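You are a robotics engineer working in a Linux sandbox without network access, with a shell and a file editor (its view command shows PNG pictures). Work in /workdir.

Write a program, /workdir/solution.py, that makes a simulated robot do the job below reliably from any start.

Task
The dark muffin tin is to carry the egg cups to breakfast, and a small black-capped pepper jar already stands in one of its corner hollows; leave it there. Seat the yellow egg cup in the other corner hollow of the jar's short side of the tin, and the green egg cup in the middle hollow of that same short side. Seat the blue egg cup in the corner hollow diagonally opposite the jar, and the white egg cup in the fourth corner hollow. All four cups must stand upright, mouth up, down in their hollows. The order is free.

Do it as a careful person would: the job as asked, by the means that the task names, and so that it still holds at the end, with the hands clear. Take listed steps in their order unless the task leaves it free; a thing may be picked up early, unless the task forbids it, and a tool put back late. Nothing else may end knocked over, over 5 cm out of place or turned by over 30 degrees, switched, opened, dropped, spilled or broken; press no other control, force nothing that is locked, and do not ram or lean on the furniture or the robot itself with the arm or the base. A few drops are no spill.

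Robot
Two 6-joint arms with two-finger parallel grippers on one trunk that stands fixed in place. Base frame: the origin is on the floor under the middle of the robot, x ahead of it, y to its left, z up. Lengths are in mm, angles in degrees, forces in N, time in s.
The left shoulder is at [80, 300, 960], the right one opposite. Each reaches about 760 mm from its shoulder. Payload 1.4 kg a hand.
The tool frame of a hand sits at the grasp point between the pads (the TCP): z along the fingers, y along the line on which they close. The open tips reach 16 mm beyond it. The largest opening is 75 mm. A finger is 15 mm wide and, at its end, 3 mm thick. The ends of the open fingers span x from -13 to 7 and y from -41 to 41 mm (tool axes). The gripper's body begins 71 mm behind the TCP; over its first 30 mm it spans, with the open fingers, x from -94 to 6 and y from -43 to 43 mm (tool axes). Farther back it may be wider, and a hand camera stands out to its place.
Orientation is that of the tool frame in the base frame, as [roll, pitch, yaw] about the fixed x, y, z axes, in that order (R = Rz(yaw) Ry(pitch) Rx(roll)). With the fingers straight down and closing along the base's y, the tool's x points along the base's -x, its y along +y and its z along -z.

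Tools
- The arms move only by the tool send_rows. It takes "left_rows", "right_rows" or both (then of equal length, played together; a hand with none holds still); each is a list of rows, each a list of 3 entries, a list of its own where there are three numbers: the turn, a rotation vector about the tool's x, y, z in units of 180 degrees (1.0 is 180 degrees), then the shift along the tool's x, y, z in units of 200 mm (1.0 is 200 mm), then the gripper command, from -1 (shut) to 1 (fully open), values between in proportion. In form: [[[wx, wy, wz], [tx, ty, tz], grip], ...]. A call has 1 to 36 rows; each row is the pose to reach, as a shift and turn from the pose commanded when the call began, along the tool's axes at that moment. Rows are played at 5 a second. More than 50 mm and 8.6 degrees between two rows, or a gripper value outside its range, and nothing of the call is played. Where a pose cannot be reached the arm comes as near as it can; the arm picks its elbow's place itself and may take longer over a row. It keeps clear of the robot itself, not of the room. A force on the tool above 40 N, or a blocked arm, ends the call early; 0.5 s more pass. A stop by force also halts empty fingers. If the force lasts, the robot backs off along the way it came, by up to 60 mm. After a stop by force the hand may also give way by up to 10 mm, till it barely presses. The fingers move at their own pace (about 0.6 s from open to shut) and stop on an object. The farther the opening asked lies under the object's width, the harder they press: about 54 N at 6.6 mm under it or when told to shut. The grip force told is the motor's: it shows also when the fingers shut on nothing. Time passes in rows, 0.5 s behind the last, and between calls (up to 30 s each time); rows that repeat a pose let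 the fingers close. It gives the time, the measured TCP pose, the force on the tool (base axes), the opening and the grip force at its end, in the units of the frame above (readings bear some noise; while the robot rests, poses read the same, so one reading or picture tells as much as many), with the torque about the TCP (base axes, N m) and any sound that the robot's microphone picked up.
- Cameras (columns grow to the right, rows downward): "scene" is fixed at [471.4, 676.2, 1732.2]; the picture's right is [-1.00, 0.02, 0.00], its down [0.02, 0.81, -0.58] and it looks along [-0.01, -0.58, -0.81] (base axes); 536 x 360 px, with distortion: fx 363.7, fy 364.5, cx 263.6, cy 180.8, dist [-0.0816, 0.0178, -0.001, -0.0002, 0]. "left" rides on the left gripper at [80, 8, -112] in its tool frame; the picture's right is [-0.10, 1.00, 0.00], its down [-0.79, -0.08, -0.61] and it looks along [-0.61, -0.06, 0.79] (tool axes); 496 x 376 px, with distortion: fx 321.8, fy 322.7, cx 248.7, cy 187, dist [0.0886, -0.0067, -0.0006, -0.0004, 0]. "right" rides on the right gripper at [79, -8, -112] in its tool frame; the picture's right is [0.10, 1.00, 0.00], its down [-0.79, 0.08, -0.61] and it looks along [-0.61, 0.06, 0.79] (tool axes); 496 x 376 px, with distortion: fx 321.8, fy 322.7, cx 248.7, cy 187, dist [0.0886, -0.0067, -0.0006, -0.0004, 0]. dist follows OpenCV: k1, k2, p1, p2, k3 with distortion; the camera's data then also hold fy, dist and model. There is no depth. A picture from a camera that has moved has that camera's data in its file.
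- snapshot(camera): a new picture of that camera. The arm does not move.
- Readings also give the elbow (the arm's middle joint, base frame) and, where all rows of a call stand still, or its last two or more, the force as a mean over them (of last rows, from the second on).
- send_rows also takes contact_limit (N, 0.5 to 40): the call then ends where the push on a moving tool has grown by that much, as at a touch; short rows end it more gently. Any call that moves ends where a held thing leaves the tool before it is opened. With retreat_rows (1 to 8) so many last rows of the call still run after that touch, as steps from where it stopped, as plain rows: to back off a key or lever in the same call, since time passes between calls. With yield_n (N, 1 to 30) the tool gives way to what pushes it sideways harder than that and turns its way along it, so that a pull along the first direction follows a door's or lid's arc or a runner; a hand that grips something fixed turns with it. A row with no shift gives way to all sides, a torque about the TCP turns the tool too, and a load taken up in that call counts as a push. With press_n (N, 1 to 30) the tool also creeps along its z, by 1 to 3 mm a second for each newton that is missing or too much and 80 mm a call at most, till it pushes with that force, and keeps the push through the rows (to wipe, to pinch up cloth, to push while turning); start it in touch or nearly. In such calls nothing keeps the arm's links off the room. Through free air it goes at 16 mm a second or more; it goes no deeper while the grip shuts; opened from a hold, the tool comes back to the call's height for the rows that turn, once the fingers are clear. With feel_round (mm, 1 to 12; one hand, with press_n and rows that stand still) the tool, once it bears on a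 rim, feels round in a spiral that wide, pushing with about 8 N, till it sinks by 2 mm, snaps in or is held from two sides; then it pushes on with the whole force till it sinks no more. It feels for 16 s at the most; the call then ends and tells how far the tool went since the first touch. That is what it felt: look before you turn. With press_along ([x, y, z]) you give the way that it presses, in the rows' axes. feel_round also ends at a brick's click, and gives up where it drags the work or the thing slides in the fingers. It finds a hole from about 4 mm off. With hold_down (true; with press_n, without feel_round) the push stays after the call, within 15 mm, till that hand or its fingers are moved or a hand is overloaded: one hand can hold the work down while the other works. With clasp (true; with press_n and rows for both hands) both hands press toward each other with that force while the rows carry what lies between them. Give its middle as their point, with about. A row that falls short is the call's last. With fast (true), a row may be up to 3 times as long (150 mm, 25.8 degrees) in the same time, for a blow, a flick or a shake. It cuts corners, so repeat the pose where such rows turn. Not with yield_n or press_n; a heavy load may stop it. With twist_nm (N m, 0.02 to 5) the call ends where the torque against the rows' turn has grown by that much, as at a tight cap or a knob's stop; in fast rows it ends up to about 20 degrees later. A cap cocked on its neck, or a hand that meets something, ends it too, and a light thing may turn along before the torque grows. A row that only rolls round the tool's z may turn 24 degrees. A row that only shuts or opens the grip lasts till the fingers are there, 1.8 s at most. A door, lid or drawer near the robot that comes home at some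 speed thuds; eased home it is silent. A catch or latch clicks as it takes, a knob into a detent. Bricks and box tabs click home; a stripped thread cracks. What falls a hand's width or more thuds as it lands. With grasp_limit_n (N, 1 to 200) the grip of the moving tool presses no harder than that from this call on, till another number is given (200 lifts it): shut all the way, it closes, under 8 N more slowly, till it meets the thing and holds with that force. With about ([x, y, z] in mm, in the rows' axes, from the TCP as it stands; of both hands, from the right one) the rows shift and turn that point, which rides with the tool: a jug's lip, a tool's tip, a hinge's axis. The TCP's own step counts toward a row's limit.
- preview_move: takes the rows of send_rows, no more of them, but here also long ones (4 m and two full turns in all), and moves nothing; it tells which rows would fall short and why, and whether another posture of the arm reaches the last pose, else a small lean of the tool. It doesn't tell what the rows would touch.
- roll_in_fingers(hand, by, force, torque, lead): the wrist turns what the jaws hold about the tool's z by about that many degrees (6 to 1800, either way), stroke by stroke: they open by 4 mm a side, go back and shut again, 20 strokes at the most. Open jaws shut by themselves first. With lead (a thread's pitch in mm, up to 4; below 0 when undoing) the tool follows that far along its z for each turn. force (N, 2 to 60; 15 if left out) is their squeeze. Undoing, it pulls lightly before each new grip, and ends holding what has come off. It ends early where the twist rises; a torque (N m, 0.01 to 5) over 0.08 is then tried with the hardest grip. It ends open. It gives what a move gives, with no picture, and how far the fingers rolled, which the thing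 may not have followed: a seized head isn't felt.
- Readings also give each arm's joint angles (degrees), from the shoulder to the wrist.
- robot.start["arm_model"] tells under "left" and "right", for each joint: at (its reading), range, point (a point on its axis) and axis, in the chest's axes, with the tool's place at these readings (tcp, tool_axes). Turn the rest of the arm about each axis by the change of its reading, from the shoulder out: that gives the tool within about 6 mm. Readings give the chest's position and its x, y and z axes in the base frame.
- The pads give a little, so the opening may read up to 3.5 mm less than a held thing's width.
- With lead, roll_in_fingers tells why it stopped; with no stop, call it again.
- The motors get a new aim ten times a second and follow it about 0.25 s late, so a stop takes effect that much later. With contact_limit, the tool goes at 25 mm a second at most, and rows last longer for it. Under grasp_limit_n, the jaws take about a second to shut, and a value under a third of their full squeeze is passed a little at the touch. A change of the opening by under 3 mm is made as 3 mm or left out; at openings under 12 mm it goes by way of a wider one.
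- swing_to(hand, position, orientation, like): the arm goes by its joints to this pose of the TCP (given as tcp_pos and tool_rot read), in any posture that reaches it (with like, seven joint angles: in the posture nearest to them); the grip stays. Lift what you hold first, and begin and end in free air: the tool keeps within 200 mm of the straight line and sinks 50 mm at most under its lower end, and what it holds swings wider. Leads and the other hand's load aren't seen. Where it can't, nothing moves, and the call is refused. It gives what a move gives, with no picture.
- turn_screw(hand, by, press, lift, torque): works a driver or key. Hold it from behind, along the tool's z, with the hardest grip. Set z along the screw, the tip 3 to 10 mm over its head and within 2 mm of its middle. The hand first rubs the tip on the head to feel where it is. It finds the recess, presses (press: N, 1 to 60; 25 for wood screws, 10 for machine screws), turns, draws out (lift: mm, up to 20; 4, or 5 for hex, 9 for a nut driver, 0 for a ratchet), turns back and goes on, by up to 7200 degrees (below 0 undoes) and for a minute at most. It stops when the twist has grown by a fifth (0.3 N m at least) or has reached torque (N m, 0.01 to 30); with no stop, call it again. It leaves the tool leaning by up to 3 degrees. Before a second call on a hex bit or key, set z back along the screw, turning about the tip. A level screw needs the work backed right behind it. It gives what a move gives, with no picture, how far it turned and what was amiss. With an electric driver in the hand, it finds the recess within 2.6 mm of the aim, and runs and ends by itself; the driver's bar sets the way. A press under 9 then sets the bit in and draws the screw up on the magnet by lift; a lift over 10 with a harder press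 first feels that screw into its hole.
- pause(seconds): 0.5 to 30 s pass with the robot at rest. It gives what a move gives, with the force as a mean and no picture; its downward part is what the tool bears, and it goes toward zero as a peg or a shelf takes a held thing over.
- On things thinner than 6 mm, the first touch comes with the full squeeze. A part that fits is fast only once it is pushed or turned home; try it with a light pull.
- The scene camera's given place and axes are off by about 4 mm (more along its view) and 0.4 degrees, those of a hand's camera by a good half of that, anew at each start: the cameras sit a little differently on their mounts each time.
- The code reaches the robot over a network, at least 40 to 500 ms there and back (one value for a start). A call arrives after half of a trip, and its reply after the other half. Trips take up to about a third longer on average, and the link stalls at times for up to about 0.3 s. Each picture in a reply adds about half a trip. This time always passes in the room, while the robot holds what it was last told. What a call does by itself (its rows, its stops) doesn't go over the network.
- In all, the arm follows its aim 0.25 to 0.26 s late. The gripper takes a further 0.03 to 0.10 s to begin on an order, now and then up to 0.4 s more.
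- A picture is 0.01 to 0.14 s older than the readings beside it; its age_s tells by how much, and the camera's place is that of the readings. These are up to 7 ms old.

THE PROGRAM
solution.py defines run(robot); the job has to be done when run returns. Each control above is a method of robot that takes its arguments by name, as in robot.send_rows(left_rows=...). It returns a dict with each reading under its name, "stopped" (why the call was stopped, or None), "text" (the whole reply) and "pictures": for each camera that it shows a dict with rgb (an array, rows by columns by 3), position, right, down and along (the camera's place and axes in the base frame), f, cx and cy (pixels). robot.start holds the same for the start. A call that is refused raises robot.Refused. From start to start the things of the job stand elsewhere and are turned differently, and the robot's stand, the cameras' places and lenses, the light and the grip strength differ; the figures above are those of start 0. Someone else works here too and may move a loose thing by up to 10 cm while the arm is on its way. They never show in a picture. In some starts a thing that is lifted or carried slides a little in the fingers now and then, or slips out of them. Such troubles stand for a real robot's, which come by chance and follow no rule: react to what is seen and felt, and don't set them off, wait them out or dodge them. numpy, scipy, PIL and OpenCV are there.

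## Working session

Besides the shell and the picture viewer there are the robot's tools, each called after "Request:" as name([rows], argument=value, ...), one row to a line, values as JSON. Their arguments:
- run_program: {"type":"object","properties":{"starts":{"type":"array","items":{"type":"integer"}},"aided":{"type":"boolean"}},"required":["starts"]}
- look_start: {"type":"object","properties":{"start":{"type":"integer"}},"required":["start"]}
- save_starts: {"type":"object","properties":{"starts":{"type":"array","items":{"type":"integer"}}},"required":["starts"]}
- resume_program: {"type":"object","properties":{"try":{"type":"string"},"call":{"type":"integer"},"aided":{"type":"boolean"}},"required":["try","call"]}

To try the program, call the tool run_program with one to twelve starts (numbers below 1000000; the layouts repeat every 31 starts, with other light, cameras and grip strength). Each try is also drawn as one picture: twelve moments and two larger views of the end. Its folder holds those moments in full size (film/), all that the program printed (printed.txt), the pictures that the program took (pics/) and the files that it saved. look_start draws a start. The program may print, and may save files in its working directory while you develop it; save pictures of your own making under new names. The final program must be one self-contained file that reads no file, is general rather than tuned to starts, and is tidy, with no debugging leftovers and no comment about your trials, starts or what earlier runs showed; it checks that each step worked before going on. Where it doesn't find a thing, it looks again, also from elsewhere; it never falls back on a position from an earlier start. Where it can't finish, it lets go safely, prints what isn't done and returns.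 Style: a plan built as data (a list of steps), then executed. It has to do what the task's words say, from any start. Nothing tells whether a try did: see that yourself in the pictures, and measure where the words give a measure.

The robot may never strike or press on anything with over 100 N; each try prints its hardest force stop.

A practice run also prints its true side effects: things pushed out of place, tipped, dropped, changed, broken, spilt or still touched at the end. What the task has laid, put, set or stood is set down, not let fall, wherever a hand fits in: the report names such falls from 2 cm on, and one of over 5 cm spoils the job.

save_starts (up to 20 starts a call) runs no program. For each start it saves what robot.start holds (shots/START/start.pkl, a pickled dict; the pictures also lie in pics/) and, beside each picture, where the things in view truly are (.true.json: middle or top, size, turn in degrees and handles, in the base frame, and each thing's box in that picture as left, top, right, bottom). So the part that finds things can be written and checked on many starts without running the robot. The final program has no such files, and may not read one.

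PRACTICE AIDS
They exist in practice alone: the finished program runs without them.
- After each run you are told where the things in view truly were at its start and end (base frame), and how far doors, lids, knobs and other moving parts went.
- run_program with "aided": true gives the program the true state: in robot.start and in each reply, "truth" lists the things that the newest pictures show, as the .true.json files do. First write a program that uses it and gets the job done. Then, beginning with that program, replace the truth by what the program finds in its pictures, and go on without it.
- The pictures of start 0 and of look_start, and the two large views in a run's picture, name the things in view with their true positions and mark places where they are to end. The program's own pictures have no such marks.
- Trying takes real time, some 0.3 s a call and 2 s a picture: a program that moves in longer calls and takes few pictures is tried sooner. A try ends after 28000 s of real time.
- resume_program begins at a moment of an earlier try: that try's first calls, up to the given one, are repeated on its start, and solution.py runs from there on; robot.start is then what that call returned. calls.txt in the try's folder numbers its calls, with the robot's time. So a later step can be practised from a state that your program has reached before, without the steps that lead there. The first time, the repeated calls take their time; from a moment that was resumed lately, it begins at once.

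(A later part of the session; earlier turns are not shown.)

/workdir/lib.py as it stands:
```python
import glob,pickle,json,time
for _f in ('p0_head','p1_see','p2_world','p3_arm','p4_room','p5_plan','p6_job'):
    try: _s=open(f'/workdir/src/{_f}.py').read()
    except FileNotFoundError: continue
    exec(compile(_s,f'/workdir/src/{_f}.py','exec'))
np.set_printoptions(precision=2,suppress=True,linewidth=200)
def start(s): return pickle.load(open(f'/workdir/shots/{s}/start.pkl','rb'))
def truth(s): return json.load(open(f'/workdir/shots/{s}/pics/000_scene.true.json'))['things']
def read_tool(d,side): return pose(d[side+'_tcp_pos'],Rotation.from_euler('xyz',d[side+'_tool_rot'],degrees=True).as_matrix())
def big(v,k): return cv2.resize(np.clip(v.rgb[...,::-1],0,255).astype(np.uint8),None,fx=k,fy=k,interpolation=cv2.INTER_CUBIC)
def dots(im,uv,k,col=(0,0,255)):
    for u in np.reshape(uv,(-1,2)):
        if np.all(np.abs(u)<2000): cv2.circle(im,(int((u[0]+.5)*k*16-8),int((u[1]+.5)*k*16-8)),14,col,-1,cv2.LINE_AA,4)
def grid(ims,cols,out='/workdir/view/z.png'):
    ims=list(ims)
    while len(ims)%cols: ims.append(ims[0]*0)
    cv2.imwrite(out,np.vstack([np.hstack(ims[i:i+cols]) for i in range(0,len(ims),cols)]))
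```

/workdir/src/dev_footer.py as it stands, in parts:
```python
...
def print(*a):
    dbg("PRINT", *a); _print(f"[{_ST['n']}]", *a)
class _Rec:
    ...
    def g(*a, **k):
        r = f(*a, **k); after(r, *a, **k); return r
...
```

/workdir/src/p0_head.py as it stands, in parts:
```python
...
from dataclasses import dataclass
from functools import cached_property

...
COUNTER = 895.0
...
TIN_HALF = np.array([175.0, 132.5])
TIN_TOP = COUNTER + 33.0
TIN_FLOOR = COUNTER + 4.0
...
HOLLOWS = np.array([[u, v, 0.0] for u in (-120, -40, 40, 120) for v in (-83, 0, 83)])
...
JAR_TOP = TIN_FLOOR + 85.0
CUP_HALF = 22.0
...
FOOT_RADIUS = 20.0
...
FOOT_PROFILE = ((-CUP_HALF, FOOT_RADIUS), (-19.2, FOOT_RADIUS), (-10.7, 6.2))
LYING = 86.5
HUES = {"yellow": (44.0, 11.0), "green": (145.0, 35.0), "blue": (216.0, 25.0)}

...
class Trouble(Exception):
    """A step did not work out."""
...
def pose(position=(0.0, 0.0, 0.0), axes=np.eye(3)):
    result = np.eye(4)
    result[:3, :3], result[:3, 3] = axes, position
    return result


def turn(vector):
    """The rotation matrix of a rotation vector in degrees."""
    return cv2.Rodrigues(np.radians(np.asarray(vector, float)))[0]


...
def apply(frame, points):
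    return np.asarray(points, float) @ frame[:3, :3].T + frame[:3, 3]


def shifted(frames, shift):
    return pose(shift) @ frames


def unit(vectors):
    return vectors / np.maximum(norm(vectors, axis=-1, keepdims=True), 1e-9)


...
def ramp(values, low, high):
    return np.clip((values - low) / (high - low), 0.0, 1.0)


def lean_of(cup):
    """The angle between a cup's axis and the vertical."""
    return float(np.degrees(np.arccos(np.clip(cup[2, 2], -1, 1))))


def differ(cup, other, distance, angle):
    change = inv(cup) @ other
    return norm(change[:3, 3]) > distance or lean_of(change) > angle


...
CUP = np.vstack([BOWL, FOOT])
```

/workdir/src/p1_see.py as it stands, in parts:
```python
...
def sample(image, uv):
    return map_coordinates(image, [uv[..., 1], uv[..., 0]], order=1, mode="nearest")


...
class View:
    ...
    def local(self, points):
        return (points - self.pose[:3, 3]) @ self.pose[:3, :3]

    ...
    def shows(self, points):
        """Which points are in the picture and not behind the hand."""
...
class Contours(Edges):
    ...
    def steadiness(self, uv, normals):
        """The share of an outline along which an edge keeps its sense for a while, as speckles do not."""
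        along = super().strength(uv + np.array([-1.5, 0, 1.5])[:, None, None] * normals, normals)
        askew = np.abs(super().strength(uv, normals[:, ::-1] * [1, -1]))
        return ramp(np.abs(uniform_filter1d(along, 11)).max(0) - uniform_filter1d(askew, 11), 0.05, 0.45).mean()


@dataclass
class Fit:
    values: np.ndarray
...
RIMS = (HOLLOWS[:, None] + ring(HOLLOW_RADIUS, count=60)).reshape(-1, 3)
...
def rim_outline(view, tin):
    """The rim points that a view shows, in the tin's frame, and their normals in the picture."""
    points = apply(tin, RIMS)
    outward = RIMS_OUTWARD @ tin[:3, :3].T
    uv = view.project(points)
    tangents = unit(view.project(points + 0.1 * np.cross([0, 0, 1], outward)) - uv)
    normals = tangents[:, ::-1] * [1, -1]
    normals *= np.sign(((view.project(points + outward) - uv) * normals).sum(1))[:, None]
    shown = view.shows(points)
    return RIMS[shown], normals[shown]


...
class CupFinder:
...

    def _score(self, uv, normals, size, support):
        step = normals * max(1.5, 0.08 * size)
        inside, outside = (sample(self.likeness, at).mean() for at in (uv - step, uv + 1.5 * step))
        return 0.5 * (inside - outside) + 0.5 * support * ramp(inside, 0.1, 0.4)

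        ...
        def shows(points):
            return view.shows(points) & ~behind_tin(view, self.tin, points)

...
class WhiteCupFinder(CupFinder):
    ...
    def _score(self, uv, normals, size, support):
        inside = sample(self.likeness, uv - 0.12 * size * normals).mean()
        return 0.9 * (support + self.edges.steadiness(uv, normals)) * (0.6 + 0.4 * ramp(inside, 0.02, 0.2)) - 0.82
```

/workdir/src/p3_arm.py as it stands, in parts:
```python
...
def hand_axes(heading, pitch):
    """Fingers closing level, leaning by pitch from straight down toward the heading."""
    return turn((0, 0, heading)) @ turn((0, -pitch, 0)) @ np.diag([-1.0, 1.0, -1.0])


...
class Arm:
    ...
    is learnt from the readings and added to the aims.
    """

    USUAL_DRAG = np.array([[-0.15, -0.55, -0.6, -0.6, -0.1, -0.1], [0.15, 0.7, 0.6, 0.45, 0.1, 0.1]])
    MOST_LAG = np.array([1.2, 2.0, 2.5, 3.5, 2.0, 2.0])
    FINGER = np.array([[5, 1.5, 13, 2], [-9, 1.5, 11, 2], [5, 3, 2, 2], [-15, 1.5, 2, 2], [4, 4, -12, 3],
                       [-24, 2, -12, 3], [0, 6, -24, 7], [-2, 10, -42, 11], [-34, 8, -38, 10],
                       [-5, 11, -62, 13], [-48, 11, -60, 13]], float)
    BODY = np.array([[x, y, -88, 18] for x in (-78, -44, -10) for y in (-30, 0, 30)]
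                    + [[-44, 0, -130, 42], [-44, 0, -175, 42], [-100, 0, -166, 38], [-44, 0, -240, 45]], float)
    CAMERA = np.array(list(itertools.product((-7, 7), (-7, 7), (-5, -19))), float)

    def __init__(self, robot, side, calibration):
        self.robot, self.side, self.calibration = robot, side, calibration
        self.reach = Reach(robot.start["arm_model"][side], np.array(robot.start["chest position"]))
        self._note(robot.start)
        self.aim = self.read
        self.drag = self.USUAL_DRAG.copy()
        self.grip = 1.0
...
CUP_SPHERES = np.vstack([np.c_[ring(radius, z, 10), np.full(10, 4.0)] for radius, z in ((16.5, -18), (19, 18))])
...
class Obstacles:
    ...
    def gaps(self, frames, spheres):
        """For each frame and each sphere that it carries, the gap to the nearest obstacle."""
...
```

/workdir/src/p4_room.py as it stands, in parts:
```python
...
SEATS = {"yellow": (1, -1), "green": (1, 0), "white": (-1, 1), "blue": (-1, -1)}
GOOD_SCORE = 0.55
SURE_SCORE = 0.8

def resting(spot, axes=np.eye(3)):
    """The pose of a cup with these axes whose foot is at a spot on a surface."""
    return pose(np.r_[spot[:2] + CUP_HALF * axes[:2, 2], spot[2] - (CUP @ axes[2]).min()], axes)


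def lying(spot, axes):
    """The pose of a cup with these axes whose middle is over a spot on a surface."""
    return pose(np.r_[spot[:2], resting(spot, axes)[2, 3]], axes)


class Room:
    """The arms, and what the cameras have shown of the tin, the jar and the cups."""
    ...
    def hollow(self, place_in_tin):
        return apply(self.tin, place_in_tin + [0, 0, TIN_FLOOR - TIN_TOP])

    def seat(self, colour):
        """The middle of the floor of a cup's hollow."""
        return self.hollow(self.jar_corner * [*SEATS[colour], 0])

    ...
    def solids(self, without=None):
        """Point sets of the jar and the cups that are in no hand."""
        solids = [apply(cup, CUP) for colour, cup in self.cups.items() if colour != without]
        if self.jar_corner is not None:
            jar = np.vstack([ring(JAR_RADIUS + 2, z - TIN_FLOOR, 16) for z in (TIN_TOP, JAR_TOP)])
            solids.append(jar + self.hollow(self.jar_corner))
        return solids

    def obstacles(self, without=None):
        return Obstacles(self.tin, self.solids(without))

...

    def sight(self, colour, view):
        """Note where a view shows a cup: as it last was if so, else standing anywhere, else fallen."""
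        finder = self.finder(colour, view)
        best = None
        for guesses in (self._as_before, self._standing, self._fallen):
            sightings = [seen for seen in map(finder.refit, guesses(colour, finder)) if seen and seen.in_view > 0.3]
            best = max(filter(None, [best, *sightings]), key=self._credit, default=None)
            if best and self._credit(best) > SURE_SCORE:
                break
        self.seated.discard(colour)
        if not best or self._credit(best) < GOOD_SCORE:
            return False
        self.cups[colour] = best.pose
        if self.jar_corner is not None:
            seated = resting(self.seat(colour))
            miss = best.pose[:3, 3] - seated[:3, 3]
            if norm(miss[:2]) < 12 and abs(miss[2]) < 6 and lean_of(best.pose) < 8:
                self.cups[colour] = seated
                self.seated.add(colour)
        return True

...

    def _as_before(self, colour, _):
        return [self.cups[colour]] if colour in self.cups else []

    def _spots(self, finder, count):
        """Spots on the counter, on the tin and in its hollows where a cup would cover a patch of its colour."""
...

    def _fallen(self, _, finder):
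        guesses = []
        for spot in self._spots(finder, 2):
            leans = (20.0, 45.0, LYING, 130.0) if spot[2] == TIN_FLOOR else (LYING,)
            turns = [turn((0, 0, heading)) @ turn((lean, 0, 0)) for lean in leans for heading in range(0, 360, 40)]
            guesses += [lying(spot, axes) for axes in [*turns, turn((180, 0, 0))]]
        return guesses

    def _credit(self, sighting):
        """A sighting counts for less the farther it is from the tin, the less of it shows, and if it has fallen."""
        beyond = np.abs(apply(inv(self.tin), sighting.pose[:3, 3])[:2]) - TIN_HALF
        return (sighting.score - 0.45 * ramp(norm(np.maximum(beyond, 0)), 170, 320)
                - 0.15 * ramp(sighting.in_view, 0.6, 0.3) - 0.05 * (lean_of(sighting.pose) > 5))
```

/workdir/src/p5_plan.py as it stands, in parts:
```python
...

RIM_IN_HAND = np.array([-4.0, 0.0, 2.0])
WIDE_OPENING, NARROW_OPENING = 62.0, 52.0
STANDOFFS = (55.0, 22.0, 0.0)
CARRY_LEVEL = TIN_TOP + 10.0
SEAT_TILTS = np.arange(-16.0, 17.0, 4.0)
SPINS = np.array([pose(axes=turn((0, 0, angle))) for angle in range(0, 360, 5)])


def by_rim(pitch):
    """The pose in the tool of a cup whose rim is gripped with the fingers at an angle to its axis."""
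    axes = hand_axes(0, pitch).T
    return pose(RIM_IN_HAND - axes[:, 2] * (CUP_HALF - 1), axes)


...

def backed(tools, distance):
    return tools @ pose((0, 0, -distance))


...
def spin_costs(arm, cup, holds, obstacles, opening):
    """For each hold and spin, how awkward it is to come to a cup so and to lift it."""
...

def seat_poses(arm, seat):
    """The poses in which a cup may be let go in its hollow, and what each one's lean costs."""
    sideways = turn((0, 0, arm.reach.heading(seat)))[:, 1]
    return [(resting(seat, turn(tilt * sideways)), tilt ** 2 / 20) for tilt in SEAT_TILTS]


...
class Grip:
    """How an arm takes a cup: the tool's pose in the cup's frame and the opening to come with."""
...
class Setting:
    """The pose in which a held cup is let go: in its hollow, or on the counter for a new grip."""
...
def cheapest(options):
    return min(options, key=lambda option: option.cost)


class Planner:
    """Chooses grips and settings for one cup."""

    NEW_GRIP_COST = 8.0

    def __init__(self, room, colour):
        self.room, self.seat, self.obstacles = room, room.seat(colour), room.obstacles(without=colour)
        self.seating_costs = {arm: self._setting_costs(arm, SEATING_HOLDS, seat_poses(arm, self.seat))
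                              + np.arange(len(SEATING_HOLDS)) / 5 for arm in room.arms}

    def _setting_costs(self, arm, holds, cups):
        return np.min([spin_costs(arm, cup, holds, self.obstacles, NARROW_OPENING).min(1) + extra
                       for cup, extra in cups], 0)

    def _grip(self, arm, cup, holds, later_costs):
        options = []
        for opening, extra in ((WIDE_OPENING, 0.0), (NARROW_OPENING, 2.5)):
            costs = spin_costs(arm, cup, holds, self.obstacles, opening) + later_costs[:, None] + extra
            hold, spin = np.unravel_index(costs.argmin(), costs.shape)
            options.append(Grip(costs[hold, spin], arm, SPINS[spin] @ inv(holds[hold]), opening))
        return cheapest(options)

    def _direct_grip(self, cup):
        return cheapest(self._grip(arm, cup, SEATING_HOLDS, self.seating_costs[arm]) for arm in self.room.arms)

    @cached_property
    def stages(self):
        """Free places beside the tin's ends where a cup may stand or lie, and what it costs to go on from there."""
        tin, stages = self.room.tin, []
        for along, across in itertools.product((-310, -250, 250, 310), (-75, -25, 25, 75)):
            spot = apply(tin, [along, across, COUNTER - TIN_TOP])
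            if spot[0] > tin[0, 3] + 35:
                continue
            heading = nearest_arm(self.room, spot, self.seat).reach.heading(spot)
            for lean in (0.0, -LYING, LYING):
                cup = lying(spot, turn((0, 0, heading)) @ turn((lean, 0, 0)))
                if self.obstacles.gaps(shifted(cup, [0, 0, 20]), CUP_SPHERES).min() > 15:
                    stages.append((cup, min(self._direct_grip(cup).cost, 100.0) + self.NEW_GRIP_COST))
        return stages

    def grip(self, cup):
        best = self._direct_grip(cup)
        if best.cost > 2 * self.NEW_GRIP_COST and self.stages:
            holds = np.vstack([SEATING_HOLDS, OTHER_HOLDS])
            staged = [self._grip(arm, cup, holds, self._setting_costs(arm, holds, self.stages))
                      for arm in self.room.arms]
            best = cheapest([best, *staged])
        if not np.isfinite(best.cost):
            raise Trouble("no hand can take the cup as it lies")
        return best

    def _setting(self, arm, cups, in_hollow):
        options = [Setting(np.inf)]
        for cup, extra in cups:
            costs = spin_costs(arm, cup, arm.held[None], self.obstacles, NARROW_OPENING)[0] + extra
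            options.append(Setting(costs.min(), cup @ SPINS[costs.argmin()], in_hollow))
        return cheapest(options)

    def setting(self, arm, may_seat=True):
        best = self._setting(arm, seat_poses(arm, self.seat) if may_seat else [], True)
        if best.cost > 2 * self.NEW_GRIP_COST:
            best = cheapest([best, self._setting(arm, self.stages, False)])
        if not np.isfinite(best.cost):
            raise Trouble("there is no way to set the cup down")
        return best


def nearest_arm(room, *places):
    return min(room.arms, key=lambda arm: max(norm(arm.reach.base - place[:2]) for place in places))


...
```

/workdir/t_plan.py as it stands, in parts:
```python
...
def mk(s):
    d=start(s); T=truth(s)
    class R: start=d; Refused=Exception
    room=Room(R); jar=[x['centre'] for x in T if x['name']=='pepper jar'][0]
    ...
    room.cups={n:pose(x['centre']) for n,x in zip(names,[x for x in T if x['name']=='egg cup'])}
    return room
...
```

View /workdir/view/s.png

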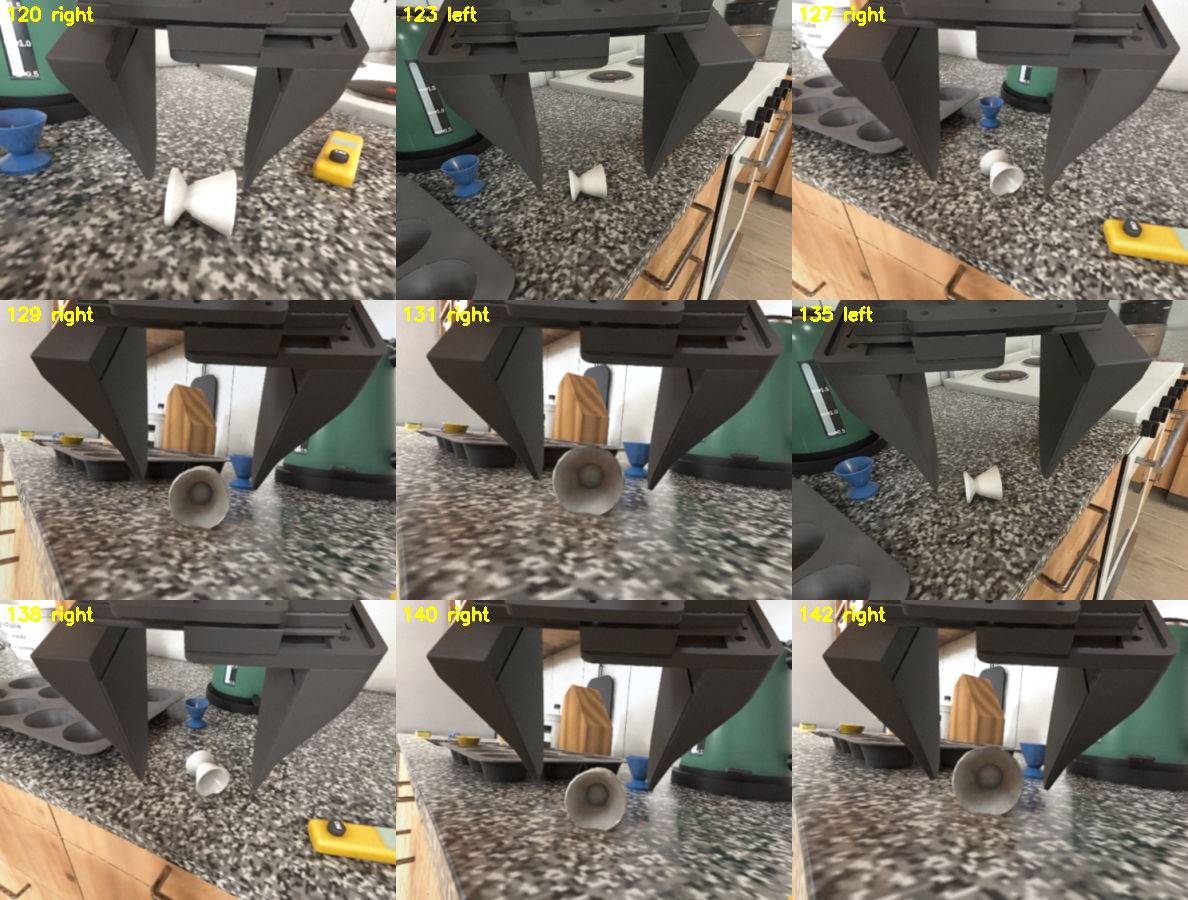

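```bash
cd /workdir && cat t_plan.py | head -30; python3 - <<'EOF'
s=open('src/p0_head.py').read()
s=s.replace("LYING = 86.5\n","")
s=s.replace('''def differ(''','''def cup_axes(axis):
    """Axes for a cup whose mouth points that way; one that is nearly on its side or head is taken to be so."""
    lean = np.degrees(np.arccos(np.clip(axis[2], -1, 1)))
    if lean > 168:
        return turn((180, 0, 0))
    return turn(unit(np.cross([0, 0, 1], axis)) * (90.0 if abs(lean - 90) < 12 else lean))


def differ(''')
open('src/p0_head.py','w').write(s)

s=open('src/p1_see.py').read()
s=s.replace('''    shown = view.shows(points)
    return RIMS[shown], normals[shown]''','''    shown = view.shows(points) & (unit(view.pose[:3, 3] - points)[:, 2] > 0.12)
    return RIMS[shown], normals[shown]''')
s=s.replace('''    def _score(self, uv, normals, size, support):
        inside = sample(self.likeness, uv - 0.12 * size * normals).mean()
        return 0.9 * (support + self.edges.steadiness(uv, normals)) * (0.6 + 0.4 * ramp(inside, 0.02, 0.2)) - 0.82''','''    def _score(self, uv, normals, size, support):
        pale = ramp(sample(self.likeness, uv - 0.12 * size * normals).mean(), 0.02, 0.2)
        return 0.9 * (support + self.edges.steadiness(uv, normals)) * (0.8 + 0.2 * pale) - 0.82''')
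open('src/p1_see.py','w').write(s)

s=open('src/p3_arm.py').read()
s=s.replace('''    BODY = np.array([[x, y, -88, 18] for x in (-78, -44, -10) for y in (-30, 0, 30)]
''','''    BODY = np.array([[x, y, -88, 18] for x in (-78, -44, -10) for y in (-30, 0, 30)]
                    + [[x, y, z, 9] for x in (-92, 0) for y in (-38, 38) for z in (-76, -100)]
''')
open('src/p3_arm.py','w').write(s)

s=open('src/p4_room.py').read()
s=s.replace('''def resting(spot, axes=np.eye(3)):
    """The pose of a cup with these axes whose foot is at a spot on a surface."""
    return pose(np.r_[spot[:2] + CUP_HALF * axes[:2, 2], spot[2] - (CUP @ axes[2]).min()], axes)


def lying(spot, axes):
    """The pose of a cup with these axes whose middle is over a spot on a surface."""
    return pose(np.r_[spot[:2], resting(spot, axes)[2, 3]], axes)
''','''def resting(spot, axes=np.eye(3)):
    """The pose of a cup with these axes on a surface, its foot at a spot or, if it has fallen, its middle."""
    axis = axes[:, 2]
    offset = CUP_HALF * axis[:2] if axis[2] > 0.9 else (0.0, 0.0)
    return pose(spot + np.r_[offset, CUP_HALF * abs(axis[2]) + FOOT_RADIUS * norm(axis[:2])], axes)


def leaning(heading, lean):
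    """The axes of a cup whose mouth leans toward a heading."""
    return turn(lean * turn((0, 0, heading))[:, 1])
''')
a=s.index("    def sight(self"); b=s.index("    def _as_before(")
s=s[:a]+'''    def sight(self, colour, view, least=GOOD_SCORE):
        """Note where a view shows a cup: as it last was if so, else standing anywhere, else fallen."""
        finder, cup = self.finder(colour, view), None
        for guesses, doubt in ((self._as_before, 0.0), (self._standing, 0.03), (self._fallen, 0.1)):
            if least > SURE_SCORE and cup is not None:
                break
            for seen in filter(None, map(finder.refit, guesses(colour, finder))):
                credit = self._credit(seen, finder.others) - doubt
                if credit > least:
                    least, cup = credit, pose(seen.pose[:3, 3], cup_axes(seen.pose[:3, 2]))
        self.seated.discard(colour)
        if cup is None:
            return False
        if self.jar_corner is not None and self._is_seated(colour, cup):
            cup = resting(self.seat(colour))
            self.seated.add(colour)
        self.cups[colour] = cup
        return True

    def sight_loose_cups(self, view):
        """Bring up to date the cups outside their hollows that a view should show well."""
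        for colour in sorted(set(self.cups) - self.seated):
            points = apply(self.cups[colour], CUP)
            if view.shows(points).all() and view.local(points)[:, 2].max() < 450:
                self.sight(colour, view, least=0.7)

    def _is_seated(self, colour, cup):
        miss = cup[:3, 3] - resting(self.seat(colour))[:3, 3]
        return norm(miss[:2]) < 12 and abs(miss[2]) < 6 and lean_of(cup) < 8

'''+s[b:]
a=s.index("    def _fallen(")
s=s[:a]+'''    def _fallen(self, _, finder):
        guesses = []
        for spot in self._spots(finder, 2):
            leans = (20.0, 50.0, 90.0, 130.0) if spot[2] == TIN_FLOOR else (45.0, 90.0)
            turns = [leaning(heading, lean) for lean in leans for heading in range(0, 360, 40)]
            guesses += [resting(spot, axes) for axes in [*turns, leaning(0, 180.0)]]
        return guesses

    def _credit(self, sighting, others):
        """A sighting counts for less far from the tin or mostly hidden, and not at all inside another thing."""
        place = sighting.pose[:3, 3]
        if sighting.in_view < 0.3 or any(norm(place - solid.mean(0)) < 36 for solid in others):
            return 0.0
        beyond = norm(np.maximum(np.abs(apply(inv(self.tin), place)[:2]) - TIN_HALF, 0))
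        return sighting.score - 0.45 * ramp(beyond, 170, 320) - 0.15 * ramp(sighting.in_view, 0.6, 0.3)
'''
s=s.replace("for z in (TIN_TOP, JAR_TOP)])","for z in (TIN_FLOOR, JAR_TOP)])") if False else s
s=s.replace("any(norm(place - solid.mean(0)) < 36 for solid in others)","any(norm((place - solid.mean(0))[:2]) < 30 for solid in others)")
open('src/p4_room.py','w').write(s)

s=open('src/p5_plan.py').read()
a=s.index("RIM_IN_HAND ="); b=s.index("WIDE_OPENING, NARROW")
s=s[:a]+s[b:]
a=s.index("def by_rim("); b=s.index("def backed(")
s=s[:a]+'''def by_rim(pitch, depth):
    """The pose in the tool of a cup whose rim is gripped at a depth, with the fingers at an angle to its axis."""
    axes = hand_axes(0, pitch).T
    return pose(np.array([-4.0, 0.0, depth]) - axes[:, 2] * (CUP_HALF - 1), axes)


# Ways to hold a cup, with what each costs: the usual ones, then those for a cup that has fallen.
HOLDS = ([(by_rim(pitch, 2.0), (pitch - 18) / 15) for pitch in range(18, 64, 3)]
         + [(by_rim(pitch, 7.0), 5.0) for pitch in (-140, -120, -90, -65, -50, -43, -36, -20, 0, 56, 62, 70, 90, 110)]
         + [(by_rim(pitch, 7.0) @ pose(axes=turn((180, 0, 0))), 6.0) for pitch in (-50, -43, -36, 20, 56, 62)]
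         + [(pose((-5, 0, 9), turn((angle, 0, 0))), 6.0) for angle in (-90, 90)])
HOLD_POSES, HOLD_COSTS = map(np.array, zip(*HOLDS))


'''+s[b:]
a=s.index("def seat_poses("); b=s.index("@dataclass\nclass Grip")
s=s[:a]+s[b:]
a=s.index("class Planner:"); b=s.index("def nearest_arm(")
s=s[:a]+'''class Planner:
    """Chooses grips and settings for one cup.

    Level 0 takes it straight to its hollow, level 1 first stands it on the counter for a new grip,
    and level 2 first lays it down there in a handier way.
    """

    NEW_GRIP_COST = 8.0
    LEVELS = range(3)

    def __init__(self, room, colour):
        self.room, self.seat, self.obstacles = room, room.seat(colour), room.obstacles(without=colour)
        self._targets, self._later_costs = cache(self._targets), cache(self._later_costs)

    def _free_spots(self, arm):
        """Spots on the counter at the tin's end that is nearer to an arm, away from the back of the counter."""
        tin = self.room.tin
        spots = [apply(tin, [along, across, COUNTER - TIN_TOP])
                 for along in (-310, -245, 245, 310) for across in (-100, -40, 40, 100)]
        spots = [spot for spot in spots if spot[0] < tin[0, 3] + 20
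                 and self.obstacles.gaps(shifted(resting(spot), [0, 0, 30]), CUP_SPHERES).min() > 25]
        return sorted(spots, key=lambda spot: norm(spot[:2] - arm.reach.base))[:3]

    def _targets(self, arm, level):
        """The poses in which an arm may let the cup go, each with what it costs from there on."""
        if level == 0:
            heading = arm.reach.heading(self.seat)
            return [(resting(self.seat, leaning(heading, lean)), lean ** 2 / 20) for lean in range(-16, 17, 4)]
        targets = []
        for spot in self._free_spots(arm):
            heading = arm.reach.heading(spot)
            if level == 1:
                onward = self._grip(resting(spot), 0).cost + self.NEW_GRIP_COST
                targets += [(resting(spot, leaning(heading + swing, lean)), onward + lean / 5)
                            for swing, lean in ((0, 0), (0, 10), (90, 10), (180, 10), (270, 10))]
            else:
                cups = [resting(spot, leaning(heading + swing, 90.0)) for swing in range(0, 360, 45)]
                targets += [(cup, self._grip(cup, 1).cost + self.NEW_GRIP_COST) for cup in cups]
        return [(cup, cost) for cup, cost in targets if np.isfinite(cost)]

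    def _later_costs(self, arm, level):
        """For each hold, the least that it costs to go on with it."""
        costs = [spin_costs(arm, cup, HOLD_POSES, self.obstacles, NARROW_OPENING).min(1) + HOLD_COSTS + onward
                 for cup, onward in self._targets(arm, level)]
        return np.min([*costs, self._later_costs(arm, level - 1) if level else HOLD_COSTS * 0 + np.inf], 0)

    def _grip(self, cup, level):
        options = [Grip(np.inf)]
        for arm, (opening, extra) in itertools.product(self.room.arms, ((WIDE_OPENING, 0.0), (NARROW_OPENING, 2.5))):
            later = self._later_costs(arm, level) + extra
            useful = later < cheapest(options).cost
            if useful.any():
                costs = spin_costs(arm, cup, HOLD_POSES[useful], self.obstacles, opening) + later[useful, None]
                hold, spin = np.unravel_index(costs.argmin(), costs.shape)
                options.append(Grip(costs[hold, spin], arm, SPINS[spin] @ inv(HOLD_POSES[useful][hold]), opening))
        return cheapest(options)

    def _setting(self, arm, level):
        options = [Setting(np.inf)]
        for cup, onward in self._targets(arm, level):
            costs = spin_costs(arm, cup, arm.held[None], self.obstacles, NARROW_OPENING)[0] + onward
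            options.append(Setting(costs.min(), cup @ SPINS[costs.argmin()], level == 0))
        return cheapest(options)

    def _choose(self, option_at, levels, complaint):
        """The cheapest option, going to a higher level only while that might pay."""
        best = None
        for level in levels:
            best = cheapest(filter(None, [best, option_at(level)]))
            if best.cost < (level + 2) * self.NEW_GRIP_COST:
                break
        if not np.isfinite(best.cost):
            raise Trouble(complaint)
        return best

    def grip(self, cup):
        return self._choose(lambda level: self._grip(cup, level), self.LEVELS, "no hand can take the cup as it lies")

    def setting(self, arm, may_seat):
        levels = self.LEVELS if may_seat else self.LEVELS[1:]
        return self._choose(lambda level: self._setting(arm, level), levels, "there is no way to set the cup down")


'''+s[b:]
s=s.replace("SEAT_TILTS = np.arange(-16.0, 17.0, 4.0)\n","")
s=s.replace("HOLD_COSTS * 0 + np.inf","np.full(len(HOLDS), np.inf)")
open('src/p5_plan.py','w').write(s)
s=open('src/p0_head.py').read()
s=s.replace("from functools import cached_property","from functools import cache")
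open('src/p0_head.py','w').write(s)
EOF
cat > t_fall.py <<'EOF'
from t_plan import mk
from lib import *
import sys, multiprocessing as mp
def trial(i):
    rng=np.random.default_rng(i); s=int(rng.integers(31)); room=mk(s); order=list(SEATS); k=int(rng.integers(4)); c=order[k]
    for o in order[:k]: room.cups[o]=resting(room.seat(o))
    end=1 if k<2 else -1; T=room.tin[:3,3]; kind=sys.argv[1]
    while True:
        if kind in('counter','head'): spot=np.r_[T[0]+rng.uniform(-140,130),T[1]+end*rng.uniform(205,310),COUNTER]; lean=90 if kind=='counter' else 180
        else:
            spot=room.hollow(HOLLOWS[rng.integers(12)]); lean={'stand':0,'tilt':rng.uniform(15,60),'lie':90}[kind]
            if (spot[1]-T[1])*end<0: continue
        if all(norm(x.mean(0)[:2]-spot[:2])>50 for x in room.solids(c)): break
    h=rng.uniform(0,360); cup=resting(spot,leaning(h,lean)); out=f'{i} s{s} {c:6} {cup[:3,3].round()} h{h:.0f} lean{lean:.0f}:'; t0=time.time(); ok=False
    try:
        for n in range(4):
            room.cups[c]=cup; P=Planner(room,c); g=P.grip(cup); a=g.arm; a.held=inv(g.tool); S=P.setting(a,True)
            hi=int(np.argmin([min(norm((sp@inv(H)-g.tool)) for sp in SPINS) for H in HOLD_POSES]))
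            out+=f' {a.side[0]}{g.cost:.0f}/H{hi}'
            if S.in_hollow: ok=True; out+=f' seat lean {lean_of(S.cup):.0f}'; break
            cup=pose(S.cup[:3,3],np.eye(3) if lean_of(S.cup)<30 else cup_axes(S.cup[:3,2]))
            if lean_of(S.cup)<30: cup[2,3]=917
    except Trouble as e: out+=f' FAIL {e}'
    return ok,out+f' {time.time()-t0:.0f}s'
if __name__=='__main__':
    with mp.Pool(2) as P: R=P.map(trial,range(int(sys.argv[2])))
    for ok,o in R:
        if not ok or len(sys.argv)>3: print(o)
    print(sum(r[0] for r in R),'of',len(R))
EOF
time OMP_NUM_THREADS=1 python3 t_fall.py counter 24 v
```

```text
from lib import *
import sys
names=['white','green','yellow','blue']
def pit(t): return round(float(np.degrees(np.arccos(-t[2,2]))))
def mk(s):
    d=start(s); T=truth(s)
    class R: start=d; Refused=Exception
    room=Room(R); jar=[x['centre'] for x in T if x['name']=='pepper jar'][0]
    room.calibration.reset_tin([jar[0]-83,jar[1]-120,89.99]); room.jar_corner=CORNERS[norm(apply(room.tin,CORNERS)[:,:2]-jar[:2],axis=1).argmin()]
    room.cups={n:pose(x['centre']) for n,x in zip(names,[x for x in T if x['name']=='egg cup'])}
    return room
if __name__=='__main__':
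  for s in [0,0,1,3,6,14,15,17,20,23,25,30]:
    room=mk(s)
    if s==0 and 'o' in globals(): room.cups['green']=pose([760,430,917])
    o=f'{s:2d}'; t0=time.time()
    for c in SEATS:
        P=Planner(room,c)
        try: g=P.grip(room.cups[c])
        except Trouble as e: o+=f' {c} FAIL'; continue
        a=g.arm; tool=room.cups[c]@g.tool; a.held=inv(g.tool); st=P.setting(a); pl=st.cup@g.tool
        G=lambda t,w: P.obstacles.gaps(t,a.spheres(w))
        o+=f' | {c[0]} {a.side[0]} c{g.cost:4.1f} p{pit(tool)}/{pit(pl)} o{g.opening:.0f} r{a.reach.joints([tool])[0,5]:3.0f}/{a.reach.joints([pl])[0,5]:3.0f} g{G(tool,g.opening).min():3.0f}/{G(pl,52)[:22].min():2.0f},{G(pl,52)[22:].min():2.0f}'+('' if st.in_hollow else 'STAGE')
        room.cups[c]=resting(room.seat(c))
    print(o,f'{time.time()-t0:.1f}s')
0 s26 white  [ 493. -229.  915.] h6 lean90: r31/H29 r7/H14 seat lean 0 8s
1 s14 white  [ 677. -190.  915.] h342 lean90: FAIL no hand can take the cup as it lies 7s
2 s25 green  [501. 320. 915.] h33 lean90: l23/H36 l7/H13 seat lean 0 8s
3 s25 yellow [484. 319. 915.] h210 lean90: l10/H22 seat lean 0 1s
4 s22 blue   [ 558. -328.  915.] h29 lean90: r24/H37 r7/H14 seat lean 0 9s
5 s20 blue   [ 638. -229.  915.] h103 lean90: r21/H27 seat lean 8 3s
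6 s13 white  [ 513. -264.  915.] h135 lean90: r21/H20 r3/H9 seat lean 0 3s
7 s29 white  [ 662. -306.  915.] h81 lean90: r24/H36 r9/H15 seat lean 0 8s
8 s22 green  [687. 218. 915.] h284 lean90: l23/H37 l8/H15 seat lean 0 8s
9 s13 blue   [ 497. -288.  915.] h280 lean90: r9/H26 seat lean 0 1s
10 s24 blue   [ 476. -362.  915.] h54 lean90: r16/H27 seat lean 8 3s
11 s4 yellow [555. 198. 915.] h10 lean90: l24/H36 l7/H13 seat lean 0 8s
12 s18 green  [626. 255. 915.] h65 lean90: l21/H36 l6/H11 seat lean 0 8s
13 s27 blue   [ 651. -310.  915.] h94 lean90: r23/H36 r8/H15 seat lean 0 9s
14 s4 blue   [ 517. -349.  915.] h310 lean90: r22/H37 r7/H14 seat lean 0 8s
15 s28 white  [ 432. -285.  915.] h53 lean90: r24/H28 r7/H14 seat lean 0 8s
16 s16 white  [ 536. -285.  915.] h125 lean90: r24/H36 r9/H15 seat lean 0 8s
17 s22 blue   [ 463. -284.  915.] h133 lean90: r10/H25 seat lean 0 1s
18 s27 green  [614. 214. 915.] h30 lean90: l24/H36 l8/H11 seat lean 0 8s
19 s18 green  [620. 264. 915.] h22 lean90: FAIL no hand can take the cup as it lies 7s
20 s27 green  [545. 198. 915.] h188 lean90: l14/H21 seat lean 0 1s
21 s9 blue   [ 584. -300.  915.] h32 lean90: r24/H37 r7/H14 seat lean 0 9s
22 s23 green  [474. 194. 915.] h235 lean90: l23/H27 seat lean 8 3s
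23 s1 white  [ 401. -244.  915.] h307 lean90: r11/H27 seat lean 8 1s
22 of 24
real	1m9.198s
user	2m8.752s
sys	0m6.433s
```

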